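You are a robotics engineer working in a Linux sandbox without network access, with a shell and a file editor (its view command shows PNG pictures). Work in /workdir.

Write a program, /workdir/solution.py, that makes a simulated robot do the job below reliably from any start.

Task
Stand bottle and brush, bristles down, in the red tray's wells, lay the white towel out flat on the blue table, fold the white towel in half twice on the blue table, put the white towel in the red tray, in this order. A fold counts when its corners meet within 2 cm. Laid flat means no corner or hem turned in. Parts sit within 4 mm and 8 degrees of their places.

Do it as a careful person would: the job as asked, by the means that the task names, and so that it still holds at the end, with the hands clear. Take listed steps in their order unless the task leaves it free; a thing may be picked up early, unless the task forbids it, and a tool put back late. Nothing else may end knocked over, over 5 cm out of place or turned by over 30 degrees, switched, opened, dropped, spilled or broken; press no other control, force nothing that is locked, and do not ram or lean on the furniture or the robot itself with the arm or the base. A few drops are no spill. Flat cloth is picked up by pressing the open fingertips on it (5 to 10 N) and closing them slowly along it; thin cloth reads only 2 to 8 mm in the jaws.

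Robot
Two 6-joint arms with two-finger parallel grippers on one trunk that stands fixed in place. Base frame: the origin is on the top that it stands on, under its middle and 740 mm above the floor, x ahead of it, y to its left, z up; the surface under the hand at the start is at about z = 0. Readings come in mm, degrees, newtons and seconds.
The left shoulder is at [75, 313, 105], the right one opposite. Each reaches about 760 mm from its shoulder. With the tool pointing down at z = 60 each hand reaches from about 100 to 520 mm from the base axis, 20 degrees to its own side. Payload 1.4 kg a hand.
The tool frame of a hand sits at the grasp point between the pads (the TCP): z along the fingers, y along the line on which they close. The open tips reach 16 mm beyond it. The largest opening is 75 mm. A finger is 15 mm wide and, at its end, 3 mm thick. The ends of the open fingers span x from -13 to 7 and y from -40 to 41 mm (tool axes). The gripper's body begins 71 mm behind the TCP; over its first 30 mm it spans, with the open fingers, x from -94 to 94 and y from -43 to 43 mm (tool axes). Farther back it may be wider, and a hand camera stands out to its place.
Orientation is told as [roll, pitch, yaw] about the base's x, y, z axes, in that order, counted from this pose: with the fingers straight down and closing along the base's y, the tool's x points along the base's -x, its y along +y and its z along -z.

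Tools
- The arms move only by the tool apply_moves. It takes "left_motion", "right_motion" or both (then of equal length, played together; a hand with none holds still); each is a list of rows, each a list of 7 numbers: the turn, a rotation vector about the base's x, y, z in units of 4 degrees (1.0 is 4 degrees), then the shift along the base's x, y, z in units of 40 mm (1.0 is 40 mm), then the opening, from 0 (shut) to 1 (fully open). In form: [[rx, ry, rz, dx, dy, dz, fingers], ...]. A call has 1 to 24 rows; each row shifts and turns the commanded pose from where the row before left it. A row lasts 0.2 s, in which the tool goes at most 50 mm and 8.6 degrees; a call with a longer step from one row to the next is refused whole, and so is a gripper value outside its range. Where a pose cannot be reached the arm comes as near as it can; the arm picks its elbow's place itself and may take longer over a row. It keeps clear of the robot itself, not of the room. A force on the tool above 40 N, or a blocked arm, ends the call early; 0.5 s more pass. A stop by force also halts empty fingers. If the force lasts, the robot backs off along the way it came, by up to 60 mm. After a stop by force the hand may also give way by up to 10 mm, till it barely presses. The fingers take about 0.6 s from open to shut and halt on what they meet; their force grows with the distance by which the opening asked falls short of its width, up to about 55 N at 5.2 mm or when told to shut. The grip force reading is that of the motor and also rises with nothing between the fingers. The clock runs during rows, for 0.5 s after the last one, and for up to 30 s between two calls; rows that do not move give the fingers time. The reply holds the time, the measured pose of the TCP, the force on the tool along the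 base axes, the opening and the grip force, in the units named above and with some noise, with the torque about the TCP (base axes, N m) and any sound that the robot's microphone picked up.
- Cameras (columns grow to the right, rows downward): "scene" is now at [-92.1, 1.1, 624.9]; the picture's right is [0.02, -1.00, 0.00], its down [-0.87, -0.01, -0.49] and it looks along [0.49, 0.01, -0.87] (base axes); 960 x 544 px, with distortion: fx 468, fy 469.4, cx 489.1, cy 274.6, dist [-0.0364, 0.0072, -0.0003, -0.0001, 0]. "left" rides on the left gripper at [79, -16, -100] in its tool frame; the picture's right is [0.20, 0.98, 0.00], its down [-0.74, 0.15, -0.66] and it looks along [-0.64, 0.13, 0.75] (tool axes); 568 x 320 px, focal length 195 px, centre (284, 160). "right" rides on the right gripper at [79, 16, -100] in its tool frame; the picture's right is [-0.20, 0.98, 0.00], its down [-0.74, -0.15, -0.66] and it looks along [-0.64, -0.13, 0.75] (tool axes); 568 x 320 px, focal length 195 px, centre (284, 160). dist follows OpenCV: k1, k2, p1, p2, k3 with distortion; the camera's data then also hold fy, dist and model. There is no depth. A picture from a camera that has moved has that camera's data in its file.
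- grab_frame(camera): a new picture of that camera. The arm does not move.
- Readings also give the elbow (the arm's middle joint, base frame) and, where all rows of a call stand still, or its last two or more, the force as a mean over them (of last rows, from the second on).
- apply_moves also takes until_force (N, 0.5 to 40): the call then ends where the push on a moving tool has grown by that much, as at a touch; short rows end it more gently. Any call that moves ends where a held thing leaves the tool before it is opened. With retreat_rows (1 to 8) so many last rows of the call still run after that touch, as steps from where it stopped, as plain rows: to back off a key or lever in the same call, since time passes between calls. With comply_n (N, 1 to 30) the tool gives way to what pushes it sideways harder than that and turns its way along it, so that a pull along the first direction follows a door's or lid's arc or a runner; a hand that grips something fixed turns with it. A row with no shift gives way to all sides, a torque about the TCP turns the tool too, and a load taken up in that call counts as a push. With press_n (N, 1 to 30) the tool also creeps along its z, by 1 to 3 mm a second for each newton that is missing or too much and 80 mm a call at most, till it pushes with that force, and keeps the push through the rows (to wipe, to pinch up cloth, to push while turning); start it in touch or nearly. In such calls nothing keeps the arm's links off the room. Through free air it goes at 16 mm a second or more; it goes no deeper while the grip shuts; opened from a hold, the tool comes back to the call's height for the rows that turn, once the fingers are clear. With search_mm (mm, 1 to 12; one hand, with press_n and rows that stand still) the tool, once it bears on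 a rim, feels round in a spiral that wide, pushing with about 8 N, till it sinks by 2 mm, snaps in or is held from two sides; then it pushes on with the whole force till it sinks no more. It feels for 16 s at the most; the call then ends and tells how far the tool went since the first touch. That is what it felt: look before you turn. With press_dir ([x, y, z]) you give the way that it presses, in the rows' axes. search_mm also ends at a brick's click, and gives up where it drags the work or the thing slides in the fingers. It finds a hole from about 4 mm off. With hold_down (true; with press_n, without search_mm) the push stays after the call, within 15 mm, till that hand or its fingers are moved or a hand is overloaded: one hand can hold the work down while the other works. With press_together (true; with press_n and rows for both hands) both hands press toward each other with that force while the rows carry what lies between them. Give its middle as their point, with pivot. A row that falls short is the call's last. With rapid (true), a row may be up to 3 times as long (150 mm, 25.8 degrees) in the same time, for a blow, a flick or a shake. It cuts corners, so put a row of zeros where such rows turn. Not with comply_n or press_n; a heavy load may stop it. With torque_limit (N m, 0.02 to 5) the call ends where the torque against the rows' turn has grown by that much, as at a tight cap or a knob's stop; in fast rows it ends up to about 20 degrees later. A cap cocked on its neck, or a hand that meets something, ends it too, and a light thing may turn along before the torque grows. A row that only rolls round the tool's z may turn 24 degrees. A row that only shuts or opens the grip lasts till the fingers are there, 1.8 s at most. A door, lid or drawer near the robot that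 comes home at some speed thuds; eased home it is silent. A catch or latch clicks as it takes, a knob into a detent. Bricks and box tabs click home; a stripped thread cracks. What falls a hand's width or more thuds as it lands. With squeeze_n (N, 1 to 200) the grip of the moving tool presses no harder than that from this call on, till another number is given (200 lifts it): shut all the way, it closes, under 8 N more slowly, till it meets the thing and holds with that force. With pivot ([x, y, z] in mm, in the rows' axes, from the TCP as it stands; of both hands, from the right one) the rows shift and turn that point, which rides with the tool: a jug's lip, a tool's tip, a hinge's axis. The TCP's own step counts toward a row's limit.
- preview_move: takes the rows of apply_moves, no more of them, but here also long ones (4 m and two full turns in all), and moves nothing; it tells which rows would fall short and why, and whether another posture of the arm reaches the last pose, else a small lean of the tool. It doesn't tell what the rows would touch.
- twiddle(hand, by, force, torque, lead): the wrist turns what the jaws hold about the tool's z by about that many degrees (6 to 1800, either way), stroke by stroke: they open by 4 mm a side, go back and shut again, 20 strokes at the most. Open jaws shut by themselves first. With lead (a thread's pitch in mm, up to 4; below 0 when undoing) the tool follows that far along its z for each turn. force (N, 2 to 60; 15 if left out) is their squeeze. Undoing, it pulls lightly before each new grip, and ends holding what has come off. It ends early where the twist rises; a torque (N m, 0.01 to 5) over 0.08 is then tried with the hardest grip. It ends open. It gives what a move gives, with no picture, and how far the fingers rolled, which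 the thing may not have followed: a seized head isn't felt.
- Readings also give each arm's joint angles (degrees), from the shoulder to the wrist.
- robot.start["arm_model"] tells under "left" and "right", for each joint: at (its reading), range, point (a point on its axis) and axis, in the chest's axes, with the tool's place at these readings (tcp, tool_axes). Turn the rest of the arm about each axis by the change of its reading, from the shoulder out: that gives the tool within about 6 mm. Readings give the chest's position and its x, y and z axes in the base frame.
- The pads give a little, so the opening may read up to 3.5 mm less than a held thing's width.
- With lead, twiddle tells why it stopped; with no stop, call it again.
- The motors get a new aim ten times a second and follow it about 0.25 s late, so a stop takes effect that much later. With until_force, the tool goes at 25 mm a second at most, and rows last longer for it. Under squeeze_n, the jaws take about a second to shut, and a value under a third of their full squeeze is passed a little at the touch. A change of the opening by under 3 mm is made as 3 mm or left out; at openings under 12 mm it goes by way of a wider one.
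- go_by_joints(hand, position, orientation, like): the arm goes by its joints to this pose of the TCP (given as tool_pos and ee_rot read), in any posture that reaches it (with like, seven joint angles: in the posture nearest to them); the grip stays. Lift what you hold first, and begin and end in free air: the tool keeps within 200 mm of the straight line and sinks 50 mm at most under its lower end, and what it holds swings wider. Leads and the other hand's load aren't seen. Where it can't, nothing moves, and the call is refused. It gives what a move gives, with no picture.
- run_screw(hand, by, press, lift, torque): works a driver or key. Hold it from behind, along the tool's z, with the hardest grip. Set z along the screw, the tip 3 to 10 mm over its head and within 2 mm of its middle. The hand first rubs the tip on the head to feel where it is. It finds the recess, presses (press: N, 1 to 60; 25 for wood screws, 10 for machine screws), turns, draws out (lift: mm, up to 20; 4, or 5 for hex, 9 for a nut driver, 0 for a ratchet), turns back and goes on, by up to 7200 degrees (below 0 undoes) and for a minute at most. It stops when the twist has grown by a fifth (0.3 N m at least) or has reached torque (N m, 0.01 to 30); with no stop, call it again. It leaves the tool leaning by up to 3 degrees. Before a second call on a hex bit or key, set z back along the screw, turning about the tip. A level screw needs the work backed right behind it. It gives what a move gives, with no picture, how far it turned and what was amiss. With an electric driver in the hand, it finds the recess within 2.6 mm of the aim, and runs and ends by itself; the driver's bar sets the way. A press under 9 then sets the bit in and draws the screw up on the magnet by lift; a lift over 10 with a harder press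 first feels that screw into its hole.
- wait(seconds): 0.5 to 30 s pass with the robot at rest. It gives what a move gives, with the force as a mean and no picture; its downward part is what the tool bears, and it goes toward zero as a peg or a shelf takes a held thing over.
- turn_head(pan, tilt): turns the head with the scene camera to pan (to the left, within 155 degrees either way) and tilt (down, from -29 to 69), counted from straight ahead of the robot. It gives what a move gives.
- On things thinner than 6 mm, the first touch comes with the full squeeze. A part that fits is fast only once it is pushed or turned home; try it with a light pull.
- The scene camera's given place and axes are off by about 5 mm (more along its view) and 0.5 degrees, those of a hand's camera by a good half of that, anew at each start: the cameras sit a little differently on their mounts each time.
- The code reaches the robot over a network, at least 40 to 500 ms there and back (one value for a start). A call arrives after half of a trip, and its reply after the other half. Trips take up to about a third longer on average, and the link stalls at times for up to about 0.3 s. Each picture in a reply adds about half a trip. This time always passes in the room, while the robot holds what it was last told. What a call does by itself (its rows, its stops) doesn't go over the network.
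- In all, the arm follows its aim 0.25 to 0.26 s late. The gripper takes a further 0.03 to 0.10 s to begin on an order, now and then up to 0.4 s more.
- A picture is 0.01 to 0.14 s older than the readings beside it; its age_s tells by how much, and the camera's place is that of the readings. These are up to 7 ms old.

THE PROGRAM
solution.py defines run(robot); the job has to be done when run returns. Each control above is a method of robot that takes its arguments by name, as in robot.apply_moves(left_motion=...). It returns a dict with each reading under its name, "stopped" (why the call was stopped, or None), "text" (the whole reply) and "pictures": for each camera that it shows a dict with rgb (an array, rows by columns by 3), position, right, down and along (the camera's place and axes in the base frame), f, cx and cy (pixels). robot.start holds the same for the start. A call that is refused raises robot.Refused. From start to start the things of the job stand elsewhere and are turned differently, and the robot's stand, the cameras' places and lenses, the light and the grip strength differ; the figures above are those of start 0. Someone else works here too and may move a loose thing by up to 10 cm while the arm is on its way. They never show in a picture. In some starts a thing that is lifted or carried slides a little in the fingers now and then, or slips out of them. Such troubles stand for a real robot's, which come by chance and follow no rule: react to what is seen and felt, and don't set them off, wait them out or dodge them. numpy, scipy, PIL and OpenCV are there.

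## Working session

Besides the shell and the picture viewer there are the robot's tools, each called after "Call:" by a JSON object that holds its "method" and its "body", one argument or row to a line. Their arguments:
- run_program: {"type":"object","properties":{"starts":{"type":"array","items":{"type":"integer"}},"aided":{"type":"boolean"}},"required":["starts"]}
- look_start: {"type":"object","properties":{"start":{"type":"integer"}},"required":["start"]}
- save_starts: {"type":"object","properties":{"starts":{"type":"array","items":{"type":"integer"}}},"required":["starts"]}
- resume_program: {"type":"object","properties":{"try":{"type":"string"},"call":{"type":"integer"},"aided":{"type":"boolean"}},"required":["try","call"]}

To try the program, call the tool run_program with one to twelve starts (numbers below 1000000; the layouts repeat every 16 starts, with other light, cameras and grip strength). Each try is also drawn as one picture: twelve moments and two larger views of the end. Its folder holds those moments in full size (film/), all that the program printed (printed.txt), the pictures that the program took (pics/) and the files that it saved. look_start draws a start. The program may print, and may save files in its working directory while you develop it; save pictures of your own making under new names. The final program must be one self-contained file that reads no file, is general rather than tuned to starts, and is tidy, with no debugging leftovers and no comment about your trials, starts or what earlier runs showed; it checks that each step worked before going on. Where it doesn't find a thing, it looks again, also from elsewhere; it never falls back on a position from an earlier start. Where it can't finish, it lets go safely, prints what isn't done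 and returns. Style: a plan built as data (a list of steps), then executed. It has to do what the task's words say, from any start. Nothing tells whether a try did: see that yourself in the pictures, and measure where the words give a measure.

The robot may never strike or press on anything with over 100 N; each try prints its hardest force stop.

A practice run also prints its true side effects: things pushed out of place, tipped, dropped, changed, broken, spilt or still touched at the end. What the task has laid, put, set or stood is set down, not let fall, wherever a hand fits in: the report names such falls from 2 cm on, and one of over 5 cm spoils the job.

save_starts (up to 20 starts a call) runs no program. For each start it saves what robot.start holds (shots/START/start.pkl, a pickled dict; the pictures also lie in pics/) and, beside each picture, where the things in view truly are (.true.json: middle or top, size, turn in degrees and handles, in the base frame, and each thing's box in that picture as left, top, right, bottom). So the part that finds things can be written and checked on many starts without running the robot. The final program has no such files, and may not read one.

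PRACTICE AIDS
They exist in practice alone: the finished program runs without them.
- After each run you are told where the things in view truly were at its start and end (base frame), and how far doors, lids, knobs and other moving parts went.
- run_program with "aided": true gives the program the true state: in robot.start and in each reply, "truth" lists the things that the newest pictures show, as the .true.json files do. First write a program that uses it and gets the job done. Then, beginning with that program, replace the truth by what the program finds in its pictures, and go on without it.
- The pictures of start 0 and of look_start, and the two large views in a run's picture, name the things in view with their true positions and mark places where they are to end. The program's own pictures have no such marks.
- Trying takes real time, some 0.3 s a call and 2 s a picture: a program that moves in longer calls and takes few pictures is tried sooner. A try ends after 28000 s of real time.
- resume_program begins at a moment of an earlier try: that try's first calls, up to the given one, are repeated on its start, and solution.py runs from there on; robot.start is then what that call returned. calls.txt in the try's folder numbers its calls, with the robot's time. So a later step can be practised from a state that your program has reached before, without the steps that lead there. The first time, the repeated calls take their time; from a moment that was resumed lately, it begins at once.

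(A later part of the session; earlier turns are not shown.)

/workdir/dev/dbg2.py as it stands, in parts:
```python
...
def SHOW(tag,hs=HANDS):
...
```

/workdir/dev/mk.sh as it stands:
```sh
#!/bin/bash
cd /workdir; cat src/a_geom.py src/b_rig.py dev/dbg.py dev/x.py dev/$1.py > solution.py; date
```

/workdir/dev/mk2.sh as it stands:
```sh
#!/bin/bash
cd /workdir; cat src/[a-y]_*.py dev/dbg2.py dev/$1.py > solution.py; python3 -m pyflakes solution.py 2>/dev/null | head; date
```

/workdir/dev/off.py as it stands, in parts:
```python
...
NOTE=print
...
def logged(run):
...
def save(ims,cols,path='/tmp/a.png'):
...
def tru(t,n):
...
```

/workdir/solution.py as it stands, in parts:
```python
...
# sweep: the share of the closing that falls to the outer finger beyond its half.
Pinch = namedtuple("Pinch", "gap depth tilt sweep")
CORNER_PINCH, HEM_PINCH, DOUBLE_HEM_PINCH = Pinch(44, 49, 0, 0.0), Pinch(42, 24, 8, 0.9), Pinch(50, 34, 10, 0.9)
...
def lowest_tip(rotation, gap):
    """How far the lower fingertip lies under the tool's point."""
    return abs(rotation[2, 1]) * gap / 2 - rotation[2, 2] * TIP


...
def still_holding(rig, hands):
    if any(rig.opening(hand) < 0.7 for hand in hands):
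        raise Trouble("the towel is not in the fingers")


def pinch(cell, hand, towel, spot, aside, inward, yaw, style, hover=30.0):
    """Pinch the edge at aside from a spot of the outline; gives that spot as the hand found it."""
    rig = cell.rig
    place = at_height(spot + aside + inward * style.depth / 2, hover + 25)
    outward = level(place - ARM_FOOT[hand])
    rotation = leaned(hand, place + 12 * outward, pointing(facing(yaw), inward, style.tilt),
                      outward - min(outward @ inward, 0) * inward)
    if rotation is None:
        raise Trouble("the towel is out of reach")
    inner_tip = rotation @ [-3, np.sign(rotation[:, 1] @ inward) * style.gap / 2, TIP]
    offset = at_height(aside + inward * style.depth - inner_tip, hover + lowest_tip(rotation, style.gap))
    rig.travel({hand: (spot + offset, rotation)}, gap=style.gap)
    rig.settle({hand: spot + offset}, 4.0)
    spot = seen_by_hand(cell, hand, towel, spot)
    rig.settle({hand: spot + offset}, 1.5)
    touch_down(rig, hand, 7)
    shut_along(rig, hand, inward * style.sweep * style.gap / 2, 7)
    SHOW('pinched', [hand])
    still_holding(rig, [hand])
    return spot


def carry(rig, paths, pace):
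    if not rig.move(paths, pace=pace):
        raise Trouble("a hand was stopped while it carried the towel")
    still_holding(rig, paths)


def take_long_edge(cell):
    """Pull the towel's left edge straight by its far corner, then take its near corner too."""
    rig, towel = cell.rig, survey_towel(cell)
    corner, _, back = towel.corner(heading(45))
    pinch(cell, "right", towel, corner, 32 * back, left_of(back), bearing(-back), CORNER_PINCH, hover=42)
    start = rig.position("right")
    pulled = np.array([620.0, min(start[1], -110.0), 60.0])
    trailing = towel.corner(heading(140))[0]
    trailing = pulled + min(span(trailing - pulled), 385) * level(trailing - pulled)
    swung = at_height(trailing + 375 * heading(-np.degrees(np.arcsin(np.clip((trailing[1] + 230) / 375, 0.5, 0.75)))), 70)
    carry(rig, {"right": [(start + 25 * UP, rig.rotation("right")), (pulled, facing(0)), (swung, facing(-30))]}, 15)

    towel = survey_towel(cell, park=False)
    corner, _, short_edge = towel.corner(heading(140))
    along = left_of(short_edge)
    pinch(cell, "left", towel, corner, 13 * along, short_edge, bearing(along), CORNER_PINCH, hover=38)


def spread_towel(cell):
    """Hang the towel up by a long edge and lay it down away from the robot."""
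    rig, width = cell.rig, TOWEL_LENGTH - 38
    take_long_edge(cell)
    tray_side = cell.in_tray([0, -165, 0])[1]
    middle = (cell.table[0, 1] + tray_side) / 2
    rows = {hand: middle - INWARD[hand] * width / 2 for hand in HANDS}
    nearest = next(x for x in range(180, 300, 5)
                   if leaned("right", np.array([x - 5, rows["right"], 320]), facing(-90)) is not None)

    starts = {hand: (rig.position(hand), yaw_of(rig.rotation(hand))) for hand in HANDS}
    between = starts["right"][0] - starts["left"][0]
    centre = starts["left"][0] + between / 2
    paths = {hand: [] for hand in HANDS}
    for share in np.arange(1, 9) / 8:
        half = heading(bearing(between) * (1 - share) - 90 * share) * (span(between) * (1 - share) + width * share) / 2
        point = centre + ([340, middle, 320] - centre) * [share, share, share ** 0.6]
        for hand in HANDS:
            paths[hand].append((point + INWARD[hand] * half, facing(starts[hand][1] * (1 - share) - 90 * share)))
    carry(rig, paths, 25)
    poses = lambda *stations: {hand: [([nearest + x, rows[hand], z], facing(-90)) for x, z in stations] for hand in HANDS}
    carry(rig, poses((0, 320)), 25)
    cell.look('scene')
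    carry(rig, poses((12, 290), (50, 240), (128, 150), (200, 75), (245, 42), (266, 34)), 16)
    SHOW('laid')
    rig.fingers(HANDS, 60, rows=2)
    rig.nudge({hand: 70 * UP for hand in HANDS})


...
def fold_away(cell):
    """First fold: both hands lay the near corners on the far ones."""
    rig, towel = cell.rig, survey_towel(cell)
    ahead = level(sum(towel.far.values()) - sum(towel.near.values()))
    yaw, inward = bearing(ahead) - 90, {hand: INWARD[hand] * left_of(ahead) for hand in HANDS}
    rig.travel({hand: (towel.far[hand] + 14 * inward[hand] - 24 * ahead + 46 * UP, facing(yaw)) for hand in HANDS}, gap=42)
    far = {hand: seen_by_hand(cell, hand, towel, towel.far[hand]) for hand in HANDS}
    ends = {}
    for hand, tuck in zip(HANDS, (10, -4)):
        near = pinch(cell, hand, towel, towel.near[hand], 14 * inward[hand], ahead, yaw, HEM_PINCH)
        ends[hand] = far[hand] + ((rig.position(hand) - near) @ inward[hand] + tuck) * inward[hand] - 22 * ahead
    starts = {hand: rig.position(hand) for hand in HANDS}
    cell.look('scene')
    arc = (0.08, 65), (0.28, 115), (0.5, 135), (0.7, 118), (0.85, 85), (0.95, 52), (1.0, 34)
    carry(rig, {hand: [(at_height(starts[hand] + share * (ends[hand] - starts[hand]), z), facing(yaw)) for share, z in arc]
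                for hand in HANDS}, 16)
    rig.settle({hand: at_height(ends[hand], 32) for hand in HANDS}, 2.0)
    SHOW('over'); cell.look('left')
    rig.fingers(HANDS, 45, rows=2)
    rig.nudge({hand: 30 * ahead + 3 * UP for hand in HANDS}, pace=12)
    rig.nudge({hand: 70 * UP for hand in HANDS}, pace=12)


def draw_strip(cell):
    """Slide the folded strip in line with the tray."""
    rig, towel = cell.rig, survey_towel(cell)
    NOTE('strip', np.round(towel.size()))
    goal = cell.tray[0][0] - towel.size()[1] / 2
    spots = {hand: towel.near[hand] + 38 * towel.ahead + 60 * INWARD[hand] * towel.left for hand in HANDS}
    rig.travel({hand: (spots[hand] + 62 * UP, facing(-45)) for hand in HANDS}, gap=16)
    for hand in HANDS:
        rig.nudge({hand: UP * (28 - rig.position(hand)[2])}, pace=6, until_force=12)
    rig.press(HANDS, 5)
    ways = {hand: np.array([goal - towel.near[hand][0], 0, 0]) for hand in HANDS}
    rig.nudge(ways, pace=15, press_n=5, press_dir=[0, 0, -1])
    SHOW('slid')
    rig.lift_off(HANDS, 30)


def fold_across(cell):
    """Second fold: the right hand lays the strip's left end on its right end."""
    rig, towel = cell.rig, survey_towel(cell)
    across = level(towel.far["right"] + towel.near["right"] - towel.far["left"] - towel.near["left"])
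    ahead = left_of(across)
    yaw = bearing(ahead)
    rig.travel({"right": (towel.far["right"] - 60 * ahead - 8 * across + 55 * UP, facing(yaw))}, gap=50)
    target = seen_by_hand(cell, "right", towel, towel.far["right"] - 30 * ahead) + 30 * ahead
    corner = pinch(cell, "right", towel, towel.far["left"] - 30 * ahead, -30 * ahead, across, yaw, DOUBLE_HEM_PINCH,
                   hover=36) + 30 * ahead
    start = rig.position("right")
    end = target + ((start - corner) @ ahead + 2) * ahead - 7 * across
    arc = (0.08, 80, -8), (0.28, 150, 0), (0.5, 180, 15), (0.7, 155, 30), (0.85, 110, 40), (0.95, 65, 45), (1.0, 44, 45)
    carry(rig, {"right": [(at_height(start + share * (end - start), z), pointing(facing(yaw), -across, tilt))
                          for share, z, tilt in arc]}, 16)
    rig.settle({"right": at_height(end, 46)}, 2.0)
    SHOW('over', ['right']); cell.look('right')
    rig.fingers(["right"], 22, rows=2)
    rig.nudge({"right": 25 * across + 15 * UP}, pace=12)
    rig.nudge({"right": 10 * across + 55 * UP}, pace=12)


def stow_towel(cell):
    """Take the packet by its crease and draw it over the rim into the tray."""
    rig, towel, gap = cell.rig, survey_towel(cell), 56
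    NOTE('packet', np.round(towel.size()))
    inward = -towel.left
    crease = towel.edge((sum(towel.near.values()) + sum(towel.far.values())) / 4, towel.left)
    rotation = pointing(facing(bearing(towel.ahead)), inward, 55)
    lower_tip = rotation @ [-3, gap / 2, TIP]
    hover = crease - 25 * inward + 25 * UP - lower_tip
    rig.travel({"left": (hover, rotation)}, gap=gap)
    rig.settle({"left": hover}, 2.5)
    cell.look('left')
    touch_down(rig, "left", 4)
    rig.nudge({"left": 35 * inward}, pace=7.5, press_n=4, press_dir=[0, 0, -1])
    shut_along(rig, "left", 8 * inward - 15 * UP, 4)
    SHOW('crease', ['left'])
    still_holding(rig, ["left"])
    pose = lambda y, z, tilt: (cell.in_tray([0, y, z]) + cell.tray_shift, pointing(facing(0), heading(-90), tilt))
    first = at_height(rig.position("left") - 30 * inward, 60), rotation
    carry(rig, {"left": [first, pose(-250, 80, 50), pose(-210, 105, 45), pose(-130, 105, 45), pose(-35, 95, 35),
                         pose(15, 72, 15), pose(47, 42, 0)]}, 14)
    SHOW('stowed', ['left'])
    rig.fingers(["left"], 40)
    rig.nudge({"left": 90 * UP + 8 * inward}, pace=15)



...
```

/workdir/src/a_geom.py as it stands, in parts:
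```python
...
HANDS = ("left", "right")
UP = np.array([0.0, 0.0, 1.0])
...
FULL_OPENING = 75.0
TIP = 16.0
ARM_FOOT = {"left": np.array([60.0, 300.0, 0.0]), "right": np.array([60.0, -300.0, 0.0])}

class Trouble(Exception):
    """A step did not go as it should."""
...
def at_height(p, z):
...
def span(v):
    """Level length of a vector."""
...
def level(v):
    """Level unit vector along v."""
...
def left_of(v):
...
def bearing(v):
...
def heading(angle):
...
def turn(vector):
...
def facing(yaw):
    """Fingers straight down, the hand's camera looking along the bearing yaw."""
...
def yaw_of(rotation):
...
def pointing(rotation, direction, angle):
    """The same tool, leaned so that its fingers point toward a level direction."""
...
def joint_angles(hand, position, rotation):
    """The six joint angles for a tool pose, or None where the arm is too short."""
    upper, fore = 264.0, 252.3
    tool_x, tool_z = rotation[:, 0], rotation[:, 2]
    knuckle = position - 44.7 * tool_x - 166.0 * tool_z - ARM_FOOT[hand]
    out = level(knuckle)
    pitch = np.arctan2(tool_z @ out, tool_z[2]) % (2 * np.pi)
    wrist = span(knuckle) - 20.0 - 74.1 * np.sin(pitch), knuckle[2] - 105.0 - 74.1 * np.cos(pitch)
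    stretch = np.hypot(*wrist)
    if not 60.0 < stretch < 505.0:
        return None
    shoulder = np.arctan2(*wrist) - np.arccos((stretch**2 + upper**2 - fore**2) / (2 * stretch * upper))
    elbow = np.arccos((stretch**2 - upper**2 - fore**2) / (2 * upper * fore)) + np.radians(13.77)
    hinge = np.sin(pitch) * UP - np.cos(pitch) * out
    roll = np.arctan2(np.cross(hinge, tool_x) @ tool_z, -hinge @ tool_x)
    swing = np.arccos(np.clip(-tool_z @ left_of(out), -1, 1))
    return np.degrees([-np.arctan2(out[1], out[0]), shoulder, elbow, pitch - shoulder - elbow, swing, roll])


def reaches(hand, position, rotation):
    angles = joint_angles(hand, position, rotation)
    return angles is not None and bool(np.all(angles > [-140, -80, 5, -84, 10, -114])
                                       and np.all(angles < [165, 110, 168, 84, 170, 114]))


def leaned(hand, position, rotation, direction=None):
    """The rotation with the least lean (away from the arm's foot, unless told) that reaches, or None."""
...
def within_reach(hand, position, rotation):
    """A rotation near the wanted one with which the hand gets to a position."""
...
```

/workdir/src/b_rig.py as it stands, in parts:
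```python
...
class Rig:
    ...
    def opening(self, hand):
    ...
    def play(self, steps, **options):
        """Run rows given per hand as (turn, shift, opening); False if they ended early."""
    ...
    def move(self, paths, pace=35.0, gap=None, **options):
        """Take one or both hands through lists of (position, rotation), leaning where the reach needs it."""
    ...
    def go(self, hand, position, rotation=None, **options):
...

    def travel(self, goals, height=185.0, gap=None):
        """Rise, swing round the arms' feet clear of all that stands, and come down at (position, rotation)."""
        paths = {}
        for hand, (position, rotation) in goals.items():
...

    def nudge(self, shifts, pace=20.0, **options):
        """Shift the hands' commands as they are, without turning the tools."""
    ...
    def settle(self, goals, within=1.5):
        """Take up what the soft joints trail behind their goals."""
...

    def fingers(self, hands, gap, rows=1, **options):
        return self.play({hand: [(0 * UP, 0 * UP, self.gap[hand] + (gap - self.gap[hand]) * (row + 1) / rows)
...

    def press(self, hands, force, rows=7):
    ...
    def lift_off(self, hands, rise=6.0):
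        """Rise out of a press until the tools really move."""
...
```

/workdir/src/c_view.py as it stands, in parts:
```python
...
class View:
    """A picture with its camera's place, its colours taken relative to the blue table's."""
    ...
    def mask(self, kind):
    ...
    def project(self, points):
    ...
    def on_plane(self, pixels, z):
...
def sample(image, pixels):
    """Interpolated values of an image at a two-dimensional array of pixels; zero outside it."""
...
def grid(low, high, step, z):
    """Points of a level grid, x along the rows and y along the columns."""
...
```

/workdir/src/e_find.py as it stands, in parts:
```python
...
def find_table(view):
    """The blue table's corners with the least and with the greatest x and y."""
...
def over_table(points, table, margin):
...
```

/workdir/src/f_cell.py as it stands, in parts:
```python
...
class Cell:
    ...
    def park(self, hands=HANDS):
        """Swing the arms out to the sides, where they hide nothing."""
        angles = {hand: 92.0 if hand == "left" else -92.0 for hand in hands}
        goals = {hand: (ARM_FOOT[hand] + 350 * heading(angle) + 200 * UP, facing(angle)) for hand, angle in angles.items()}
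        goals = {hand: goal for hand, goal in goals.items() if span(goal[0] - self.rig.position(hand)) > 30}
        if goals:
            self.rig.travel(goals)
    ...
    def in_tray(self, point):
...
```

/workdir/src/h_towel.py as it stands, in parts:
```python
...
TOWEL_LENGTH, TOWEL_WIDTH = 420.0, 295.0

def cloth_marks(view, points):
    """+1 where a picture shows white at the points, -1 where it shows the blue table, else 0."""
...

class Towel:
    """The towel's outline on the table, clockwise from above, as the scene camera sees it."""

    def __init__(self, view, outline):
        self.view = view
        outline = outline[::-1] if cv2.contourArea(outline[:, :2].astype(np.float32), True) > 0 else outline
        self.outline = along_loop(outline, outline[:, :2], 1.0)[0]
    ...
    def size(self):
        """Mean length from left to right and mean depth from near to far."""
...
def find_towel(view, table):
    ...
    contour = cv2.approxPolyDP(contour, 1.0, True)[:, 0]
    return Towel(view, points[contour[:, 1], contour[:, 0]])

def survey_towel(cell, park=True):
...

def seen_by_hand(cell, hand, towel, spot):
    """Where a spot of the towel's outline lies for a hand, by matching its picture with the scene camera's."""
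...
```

```bash
cd /workdir && ls runs/025_start5/*.png | tail -14 | xargs -n1 basename | tr '\n' ' '; cat > /tmp/t2.py <<'E'
exec(open('/workdir/dev/off.py').read())
def im(r,n,box=None,k=1):
    i=cv2.imread(f'/workdir/runs/{r}/{n}.png')[:,:,::-1]
    if box: i=i[box[1]:box[3],box[0]:box[2]]
    return cv2.resize(i,None,fx=k,fy=k,interpolation=cv2.INTER_CUBIC)
B=(430,100,835,328)
save([im('025_start0','013_right'),im('025_start7','016_scene',B,1.4),im('025_start8','022_right'),im('025_start8','018_scene',(530,150,935,378),1.4),im('025_start5','033_scene',(530,170,935,398),1.4),im('025_start5','035_scene',(240,170,645,398),1.4)],2)
E
python3 /tmp/t2.py
```

```text
023_right.png 024_left.png 025_right.png 026_scene.png 027_left.png 028_scene.png 029_scene.png 030_right.png 031_right.png 032_right.png 033_scene.png 034_left.png 035_scene.png film.png 
```

View /tmp/a.png

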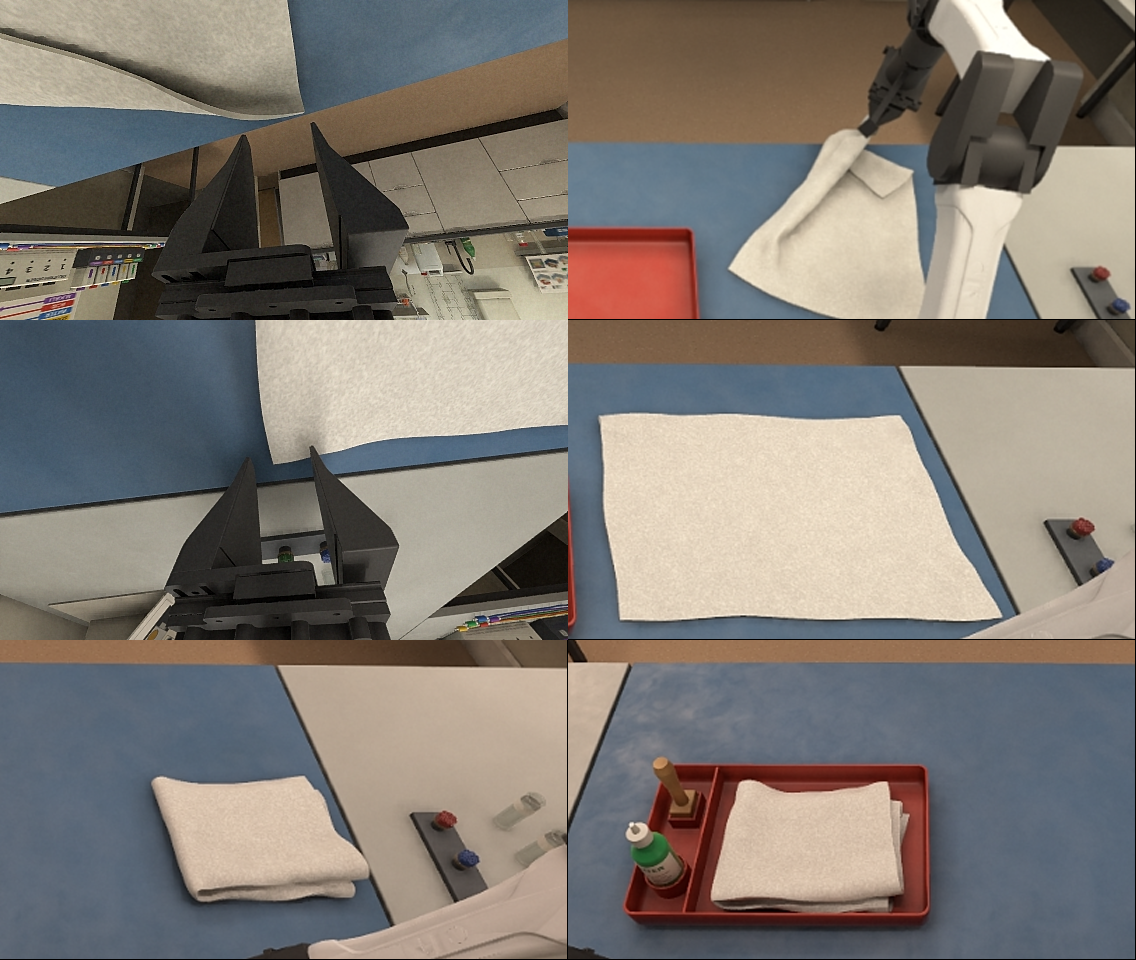

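```bash
cd /workdir && cat > /tmp/t6.py <<'E'
exec(open('/workdir/dev/off.py').read())
L=logged('/workdir/runs/025_start8')
for k in ('022_right','020_right','021_left','018_scene'):
    v=View(L[k][0]); c=np.array(tru(L['018_scene'][2],'towel')['own_corners'],float)
    i={'022_right':0,'020_right':1,'021_left':3,'018_scene':0}[k]; m=level(c.mean(0)-c[i])
    P=np.array([[c[i]+m*40,c[i]+[-25*np.sign(m[0]),25*np.sign(m[1]),0]]])
    print(k,[np.round(sample(a,v.project(P))[0],2).tolist() for a in (v.red,v.blue,v.light)],sample(v.rgb,v.project(P))[0].round().tolist())
E
python3 /tmp/t6.py
```

```text
022_right [[0.25, -0.009999999776482582], [-0.23999999463558197, 0.019999999552965164], [0.7599999904632568, -0.07999999821186066]] [[196.0, 186.0, 171.0], [62.0, 78.0, 94.0]]
020_right [[0.27000001072883606, 0.009999999776482582], [-0.25, -0.009999999776482582], [0.5799999833106995, -0.03999999910593033]] [[196.0, 187.0, 171.0], [79.0, 98.0, 114.0]]
021_left [[0.23000000417232513, -0.029999999329447746], [-0.23999999463558197, -0.009999999776482582], [0.4000000059604645, -0.46000000834465027]] [[171.0, 152.0, 134.0], [53.0, 62.0, 70.0]]
018_scene [[0.2199999988079071, 0.23000000417232513], [-0.23000000417232513, -0.20999999344348907], [0.6700000166893005, 0.44999998807907104]] [[232.0, 216.0, 194.0], [187.0, 173.0, 159.0]]
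```

```bash
cd /workdir && cat > /tmp/t6.py <<'E'
exec(open('/workdir/dev/off.py').read())
L=logged('/workdir/runs/025_start8')
s=View(L['018_scene'][0]); h=View(L['022_right'][0]); spot=np.array([191.,-537,0])
G=grid(spot-100,spot+100,.5,4)
T=find_table(s); print(T, find_towel(s,T).near)
save([sample(s.rgb,s.project(G)),cloth_marks(s,G)*127+127,sample(h.rgb,h.project(G))],3)
E
python3 /tmp/t6.py
```

```text
[[   0. -560.]
 [ 584.  376.]] {'left': array([ 191. , -118.4,    0. ]), 'right': array([ 191.3, -537. ,    0. ])}
```

View /tmp/a.png

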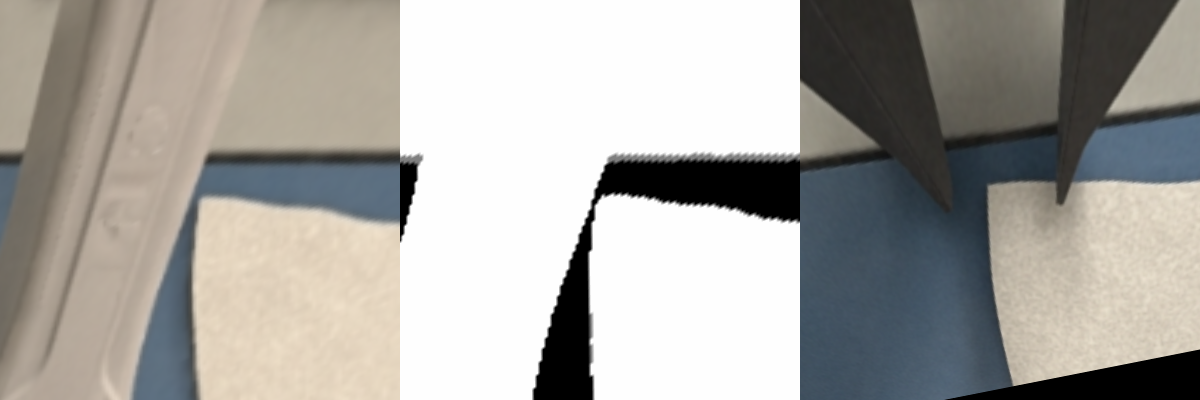

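```bash
cd /workdir && python3 - <<'E'
s=open('src/a_geom.py').read()
s=s.replace("stretch < 505.0","stretch < 498.0").replace("[-140, -80, 5, -84, 10, -114]","[-140, -80, 5, -82, 10, -114]").replace("[165, 110, 168, 84, 170, 114]","[165, 110, 168, 82, 170, 114]")
open('src/a_geom.py','w').write(s)

s=open('src/b_rig.py').read()
s=s.replace('''    def travel(self''','''    def shift(self, hands, *steps, **options):
        """Take the hands through the same steps one after the other."""
        return self.move({hand: [(self.position(hand) + way, self.rotation(hand)) for way in np.cumsum(steps, 0)]
                          for hand in hands}, **options)

    def travel(self''')
s=s.replace('''    def fingers(self''','''    def fingertips(self, hand):
        return self.position(hand) + self.rotation(hand) @ BETWEEN_TIPS

    def fingers(self''')
open('src/b_rig.py','w').write(s)
s=open('src/a_geom.py').read()
s=s.replace("TIP = 16.0\n","BETWEEN_TIPS = np.array([-3.0, 0.0, 16.0])\n")
open('src/a_geom.py','w').write(s)

s=open('src/f_cell.py').read()
s=s.replace('''        angles = {hand: 92.0 if hand == "left" else -92.0 for hand in hands}
        goals = {hand: (ARM_FOOT[hand] + 350 * heading(angle) + 200 * UP, facing(angle)) for hand, angle in angles.items()}
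''','''        goals = {hand: (ARM_FOOT[hand] + radius * heading(angle) + 190 * UP, facing(angle))
                 for hand, radius, angle in (("left", 350, 92), ("right", 460, -94)) if hand in hands}
''')
open('src/f_cell.py','w').write(s)

s=open('src/h_towel.py').read()
a=s.index('def cloth_marks'); b=s.index('class Towel')
s=s[:a]+s[b:]
s=s.replace('''    def __init__(self, view, outline):
        self.view = view
''','''    def __init__(self, outline):
''').replace("return Towel(view, points","return Towel(points")
a=s.index('def seen_by_hand')
s=s[:a]+'''def seen_by_hand(cell, hand, towel, spot, beyond=None):
    """Where a spot of the towel's outline lies for a hand, and by how much that hand must turn to be true to it.

    The hand's picture is matched with the outline; with beyond, only what lies that way from the fingertips.
    """
    view, half, slack = cell.look(hand), 70, 40
    marks = view.mask("white") - view.mask("table") * (1 - view.mask("white"))
    around = grid(spot - half - slack, spot + half + slack - 0.5, 1.0, 0)
    known = np.where(over_table(around, cell.table, 0), -1, around[..., 1] < cell.table[0, 1]).astype(np.float32)
    cv2.fillPoly(known, [np.round(towel.outline[:, :2] - around[0, 0, :2]).astype(np.int32)], 1)
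    window = grid((-half, -half), (half, half), 1.0, 4)
    steps = slack - np.dstack(np.meshgrid(*[np.arange(2 * slack + 1)] * 2, [0])).astype(float)[..., :3] * [1, 1, 0]
    steps[..., 2] = 0
    seen = spot
    for _ in range(2):
        fits = []
        for twist in range(-10, 11, 2):
            points = seen + window @ turn(UP * twist).T
            weight = np.exp(-np.sum(window[..., :2] ** 2, 2) / 2 / 34 ** 2)
            if beyond is not None:
                weight *= (points - view.on_plane(view.project(cell.rig.fingertips(hand)), 4)) @ beyond > 8
            patch = (sample(marks, view.project(points)) * weight).astype(np.float32)
            match = cv2.matchTemplate(known, patch, cv2.TM_CCORR) / (abs(patch).sum() + 1e-6)
            places = seen + steps @ turn(UP * twist).T
            merit = match - 3e-5 * np.sum((places - spot) ** 2, 2) - 1e-4 * twist ** 2
            best = np.unravel_index(np.argmax(merit), merit.shape)
            fits.append((merit[best], match[best], places[best], twist))
        _, agreement, seen, twist = max(fits, key=lambda fit: fit[0])
    NOTE('hand sees', hand, spot, seen - spot, twist, round(agreement, 2))
    if agreement < 0.72 or span(seen - spot) > 34:
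        raise Trouble("the towel is not where it was")
    tool = at_height(cell.rig.position(hand), 0)
    return tool + turn(-UP * twist) @ (seen - tool), twist


'''
s=s.replace('''    steps = slack - np.dstack(np.meshgrid(*[np.arange(2 * slack + 1)] * 2, [0])).astype(float)[..., :3] * [1, 1, 0]
    steps[..., 2] = 0
''','''    steps = -grid((-slack, -slack), (slack + 1, slack + 1), 1.0, 0)
''')
open('src/h_towel.py','w').write(s)
E
cat > src/i_cloth.py <<'E'
# ---------------------------------------------------------------- handling the towel

# The opening to begin with, the inner fingertip's depth from the hem, and the fingers' tilt toward the cloth.
Pinch = namedtuple("Pinch", "gap depth tilt")
SHALLOW_PINCH, DEEP_PINCH = Pinch(42, 24, 8), Pinch(50, 34, 10)
INWARD = {"left": -1, "right": 1}


def lowest_tip(rotation, gap):
    """How far the lower fingertip lies under the tool's point."""
    return abs(rotation[2, 1]) * gap / 2 - rotation[2] @ BETWEEN_TIPS


def touch_down(rig, hand, force):
    rig.nudge({hand: UP * (lowest_tip(rig.rotation(hand), rig.gap[hand]) + 5 - rig.position(hand)[2])},
              pace=6, until_force=12)
    rig.press([hand], force)


def still_holding(rig, hands):
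    if any(rig.opening(hand) < 0.7 for hand in hands):
        raise Trouble("the towel is not in the fingers")


def pinch(cell, hand, towel, spot, aside, inward, yaw, style, hover=30.0):
    """Pinch up the hem at aside from a spot of the outline; gives what seen_by_hand made of that spot."""
    rig = cell.rig
    place = at_height(spot + aside + inward * style.depth / 2, hover + 25)
    outward = level(place - ARM_FOOT[hand])

    def pose(spot, twist):
        rotation = leaned(hand, place + 12 * outward, pointing(facing(yaw + twist), inward, style.tilt),
                          outward - min(outward @ inward, 0) * inward)
        if rotation is None:
            raise Trouble("the towel is out of reach")
        inner_tip = rotation @ (BETWEEN_TIPS + [0, np.sign(rotation[:, 1] @ inward) * style.gap / 2, 0])
        return at_height(spot + aside + inward * style.depth - turn(-UP * twist) @ inner_tip,
                         hover + lowest_tip(rotation, style.gap)), rotation

    rig.travel({hand: pose(spot, 0)}, gap=style.gap)
    rig.settle({hand: pose(spot, 0)[0]}, 4.0)
    spot, twist = seen_by_hand(cell, hand, towel, spot)
    rig.go(hand, *pose(spot, twist), pace=20)
    rig.settle({hand: pose(spot, twist)[0]}, 1.5)
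    touch_down(rig, hand, 7)
    SHOW('pressed', [hand])
    count, still = int(style.gap / 8), (0 * UP, 0 * UP)
    closing = [(0 * UP, inward * 0.45 * style.gap / count, style.gap * (1 - row / count)) for row in range(1, count + 1)]
    rig.play({hand: [(*still, style.gap)] * 2 + closing + [(*still, 0)] * 3}, press_n=7, press_dir=[0, 0, -1], squeeze_n=200)
    rig.fingers([hand], 0)
    rig.lift_off([hand])
    SHOW('pinched', [hand])
    still_holding(rig, [hand])
    return spot, twist


def carry(rig, paths, pace):
    if not rig.move(paths, pace=pace):
        raise Trouble("a hand was stopped while it carried the towel")
    still_holding(rig, paths)


def take_long_edge(cell):
    """Pull the towel's left edge straight by its far corner, then take its near corner too."""
    rig, towel = cell.rig, survey_towel(cell)
    corner, _, back = towel.corner(heading(45))
    pinch(cell, "right", towel, corner, 40 * back, left_of(back), bearing(-back), DEEP_PINCH, hover=40)
    start = rig.position("right")
    pulled = np.array([615.0, min(start[1], -110.0), 60.0])
    trailing = towel.corner(heading(140))[0]
    trailing = pulled + min(span(trailing - pulled), 385) * level(trailing - pulled)
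    edge = -np.degrees(np.arcsin(np.clip((trailing[1] + 220) / 350, 0.5, 0.75)))
    swung = at_height(trailing + 350 * heading(edge), 70)
    carry(rig, {"right": [(start + 25 * UP, rig.rotation("right")), (pulled, facing(0)), (swung, facing(-30))]}, 15)

    towel = survey_towel(cell, park=False)
    corner, _, short_edge = towel.corner(heading(edge + 140))
    along = left_of(short_edge)
    pinch(cell, "left", towel, corner, 14 * along, short_edge, bearing(along), DEEP_PINCH)


def spread_towel(cell):
    """Hang the towel up by a long edge and lay it down away from the robot."""
    rig = cell.rig
    take_long_edge(cell)
    middle = (cell.table[0, 1] + cell.in_tray([0, -165, 0])[1]) / 2 + 6
    rows = {"left": middle + TOWEL_LENGTH / 2 - 16, "right": middle - TOWEL_LENGTH / 2 + 36}
    width = rows["left"] - rows["right"]
    nearest = next(x for x in range(185, 300, 5)
                   if leaned("right", np.array([x, rows["right"], 325]), facing(-90)) is not None)

    starts = {hand: (rig.position(hand), yaw_of(rig.rotation(hand))) for hand in HANDS}
    between = starts["right"][0] - starts["left"][0]
    centre = starts["left"][0] + between / 2
    paths = {hand: [] for hand in HANDS}
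    for share in np.arange(1, 9) / 8:
        half = heading(bearing(between) * (1 - share) - 90 * share) * (span(between) * (1 - share) + width * share) / 2
        point = centre + ([340, rows["left"] - width / 2, 325] - centre) * [share, share, share ** 0.6]
        for hand in HANDS:
            paths[hand].append((point + INWARD[hand] * half, facing(starts[hand][1] * (1 - share) - 90 * share)))
    carry(rig, paths, 25)
    poses = lambda *stations: {hand: [([nearest + x, rows[hand], z], facing(-90)) for x, z in stations] for hand in HANDS}
    carry(rig, poses((0, 325)), 25)
    cell.look('scene')
    carry(rig, poses((12, 295), (52, 245), (135, 155), (210, 78), (255, 44), (278, 34)), 16)
    SHOW('laid')
    rig.fingers(HANDS, 45, rows=2)
    rig.shift(HANDS, [22, 0, 5], 70 * UP, pace=14)


def towel_is_flat(cell):
    towel = survey_towel(cell)
    length, depth = towel.size()
    diagonals = [span(towel.far[one] - towel.near[other]) for one, other in (HANDS, HANDS[::-1])]
    NOTE('flat', round(length), round(depth), np.round(diagonals), round(towel.area / TOWEL_LENGTH / TOWEL_WIDTH, 3))
    return towel.area > 0.9 * TOWEL_LENGTH * TOWEL_WIDTH


def tool_pose(hand, tips, rotation):
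    """The pose that has the fingertips at a point, with the rotation or as near to it as the arm allows."""
    rotation = within_reach(hand, tips - rotation @ BETWEEN_TIPS + 8 * UP, rotation)
    return tips - rotation @ BETWEEN_TIPS, rotation


def fold_away(cell):
    """First fold: both hands lay the near corners on the far ones."""
    rig, towel = cell.rig, survey_towel(cell)
    ahead = level(sum(towel.far.values()) - sum(towel.near.values()))
    yaw, inward = bearing(ahead) - 90, {hand: INWARD[hand] * left_of(ahead) for hand in HANDS}
    offsets, far, twists = {}, {}, {}
    for hand, tuck in zip(HANDS, (8, -3)):
        near, twists[hand] = pinch(cell, hand, towel, towel.near[hand], 14 * inward[hand], ahead, yaw, SHALLOW_PINCH)
        offsets[hand] = ((rig.fingertips(hand) - near) @ inward[hand] + tuck) * inward[hand] - 24 * ahead
        far[hand] = towel.far[hand] + near - towel.near[hand]
        NOTE('held', hand, rig.fingertips(hand) - near)
    starts = {hand: rig.fingertips(hand) for hand in HANDS}
    cell.look('scene')

    def arc(*stations):
        return {hand: [tool_pose(hand, at_height(starts[hand] + share * (far[hand] + offsets[hand] - starts[hand]), z),
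                                 facing(yaw + twists[hand])) for share, z in stations] for hand in HANDS}

    carry(rig, arc((0.08, 49), (0.28, 99), (0.5, 119), (0.7, 100), (0.84, 66), (0.89, 40)), 16)
    for hand in HANDS:
        far[hand], twists[hand] = seen_by_hand(cell, hand, towel, towel.far[hand], beyond=ahead)
    carry(rig, arc((0.96, 32), (1.0, 20)), 10)
    rig.settle({hand: poses[0][0] for hand, poses in arc((1.0, 19)).items()}, 2.0)
    SHOW('over'); NOTE('tips', rig.fingertips('left'), rig.fingertips('right')); cell.look('scene')
    rig.fingers(HANDS, 45, rows=2)
    rig.shift(HANDS, 26 * ahead + 5 * UP, 70 * UP, pace=12)


def draw_strip(cell):
    """Slide the folded strip in line with the tray."""
    rig, towel = cell.rig, survey_towel(cell)
    NOTE('strip', np.round(towel.size()))
    goal = cell.tray[0][0] - towel.size()[1] / 2
    spots = {hand: towel.near[hand] + 38 * towel.ahead + 60 * INWARD[hand] * towel.left for hand in HANDS}
    rig.travel({hand: tool_pose(hand, spots[hand] + 46 * UP, facing(-45)) for hand in HANDS}, gap=16)
    for hand in HANDS:
        rig.nudge({hand: UP * (12 - rig.fingertips(hand)[2])}, pace=6, until_force=12)
    rig.press(HANDS, 5)
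    ways = {hand: np.array([goal - towel.near[hand][0], 0, 0]) for hand in HANDS}
    rig.nudge(ways, pace=15, press_n=5, press_dir=[0, 0, -1])
    SHOW('slid')
    rig.lift_off(HANDS, 30)


def fold_across(cell):
    """Second fold: the right hand lays the strip's left end on its right end."""
    rig, towel = cell.rig, survey_towel(cell)
    across = level(towel.far["right"] + towel.near["right"] - towel.far["left"] - towel.near["left"])
    ahead = left_of(across)
    spots = {hand: towel.edge(towel.far[hand] - 35 * ahead + 50 * INWARD[hand] * -across * -1 * -1, INWARD[hand] * across)
             for hand in HANDS}
    rig.travel({"right": tool_pose("right", spots["right"] - 25 * ahead - 8 * across + 40 * UP, facing(bearing(ahead)))}, gap=50)
    target, last_twist = seen_by_hand(cell, "right", towel, spots["right"])
    source, twist = pinch(cell, "right", towel, spots["left"], -25 * ahead, across, bearing(ahead), DEEP_PINCH, hover=34)
    start = rig.fingertips("right")
    NOTE('held', start - source)
    end = target + (start - source) @ ahead * ahead - 14 * across
    arc = (0.08, 64, -8), (0.28, 134, 0), (0.5, 164, 15), (0.7, 140, 30), (0.85, 98, 40), (0.95, 54, 45), (1.0, 34, 45)
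    path = [tool_pose("right", at_height(start + share * (end - start), z),
                      pointing(facing(bearing(ahead) + twist + share * (last_twist - twist)), -across, tilt))
            for share, z, tilt in arc]
    carry(rig, {"right": path}, 16)
    rig.settle({"right": path[-1][0]}, 2.0)
    SHOW('over', ['right']); NOTE('tips', rig.fingertips('right'), target); cell.look('scene')
    rig.fingers(["right"], 22, rows=2)
    rig.shift(["right"], 25 * across + 15 * UP, 10 * across + 55 * UP, pace=12)


def stow_towel(cell, tilt=63, drag=35):
    """Take the packet by its crease and draw it over the rim into the tray."""
    rig, towel, gap = cell.rig, survey_towel(cell), 54
    NOTE('packet', np.round(towel.size()))
    inward = -towel.left
    crease = towel.edge((sum(towel.near.values()) + sum(towel.far.values())) / 4, towel.left)
    rotation = pointing(facing(bearing(towel.ahead)), inward, tilt)
    hover = crease - 25 * inward + 25 * UP - rotation @ (BETWEEN_TIPS + [0, gap / 2, 0])
    rig.travel({"left": (hover, rotation)}, gap=gap)
    rig.settle({"left": hover}, 2.5)
    cell.look('left')
    touch_down(rig, "left", 4)
    rig.nudge({"left": 37 * inward}, pace=7.5, press_n=4, press_dir=[0, 0, -1])
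    SHOW('under', ['left']); cell.look('left')
    for gap in (40, 26):
        rig.fingers(["left"], gap)
        rig.nudge({"left": -4 * UP})
    rig.fingers(["left"], 0, rows=2)
    rig.lift_off(["left"])
    SHOW('crease', ['left']); cell.look('left')
    still_holding(rig, ["left"])
    pose = lambda y, z, tilt: (cell.in_tray([0, y, z]) + cell.tray_shift, pointing(facing(0), heading(-90), tilt))
    first = at_height(rig.position("left") - 30 * inward, 60), pointing(facing(0), inward, 50)
    carry(rig, {"left": [first, pose(-250, 80, drag), pose(-210, 105, drag), pose(-130, 105, drag)]}, 14)
    cell.look('scene')
    carry(rig, {"left": [pose(-35, 95, min(drag, 35)), pose(15, 72, 15), pose(47, 46, 0)]}, 14)
    SHOW('stowed', ['left']); cell.look('scene')
    rig.fingers(["left"], 40)
    rig.shift(["left"], 90 * UP + 8 * inward, pace=15)


E
python3 - <<'E'
s=open('/workdir/src/i_cloth.py').read()
s=s.replace("+ 50 * INWARD[hand] * -across * -1 * -1, INWARD[hand] * across)","- 50 * INWARD[hand] * across, INWARD[hand] * across)")
open('/workdir/src/i_cloth.py','w').write(s)
E
cat > /tmp/t6.py <<'E'
exec(open('/workdir/dev/off.py').read())
import time
class C:
    def __init__(s,L,k,T):
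        s.L,s.k,s.table=L,k,T
        class R:
            def position(_,h): return hand(L[k][1],h)[0]
            def fingertips(_,h): p,r=hand(L[k][1],h); return p+r@BETWEEN_TIPS
        s.rig=R()
    def look(s,h): return View(s.L[s.k][0])
for run,sc,ks in (('025_start8','018_scene',(('019_left',0),('020_right',0),('021_left',1),('022_right',1))),('025_start5','021_scene',(('022_left',0),('023_right',0),('024_left',1),('025_right',1),('027_left',2)))):
    L=logged('/workdir/runs/'+run); v=View(L[sc][0]); T=find_table(v); w=find_towel(v,T)
    for k,near in ks:
        h=k[4:]; t=time.time()
        try: seen_by_hand(C(L,k,T),h,w,(w.near if near==1 else w.far)[h],beyond=heading(0) if near==2 else None)
        except Trouble as e: print(e)
print(time.time()-t)
E
python3 /tmp/t6.py; grep 'hand sees' runs/025_start5/notes.txt | sed -n 3,6p; grep -n "TIP\b" src/*.py
```

```text
hand sees left [ 482.6 -119.     0. ] [ 3. -2.  0.] 0 0.99
hand sees right [ 484.  -528.7    0. ] [-0.8 -8.   0. ] -6 0.99
hand sees left [ 191.  -118.4    0. ] [-6. -2.  0.] 0 0.98
hand sees right [ 191.3 -537.     0. ] [-5.9 -8.4  0. ] -6 0.99
hand sees left [501.1 -71.3   0. ] [-7.  -0.5  0. ] 2 0.99
hand sees right [ 486.6 -486.3    0. ] [-2.2  5.9  0. ] 2 0.98
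hand sees left [206. -61.   0.] [-7.1  2.8  0. ] 2 0.98
hand sees right [ 184.  -482.6    0. ] [-1.  6.  0.] 0 0.99
hand sees left [501.1 -71.3   0. ] [0.8 2.  0. ] 6 0.98
0.0712134838104248
 187.2 hand sees left [501.1 -71.3   0. ] [-7. -2.  0.] 0.97
 187.2 hand sees right [ 486.6 -486.3    0. ] [-5.  6.  0.] 0.97
 191.7 hand sees left [206. -61.   0.] [-5.  2.  0.] 0.96
 208.3 hand sees right [ 184.  -482.6    0. ] [0. 7. 0.] 0.77
```

```bash
cd /workdir && bash dev/mk2.sh p2 && python3 -c "
exec(open('solution.py').read())" && grep -c 'def tool_pose' solution.py
```

```text
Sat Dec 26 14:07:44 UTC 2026
1
```

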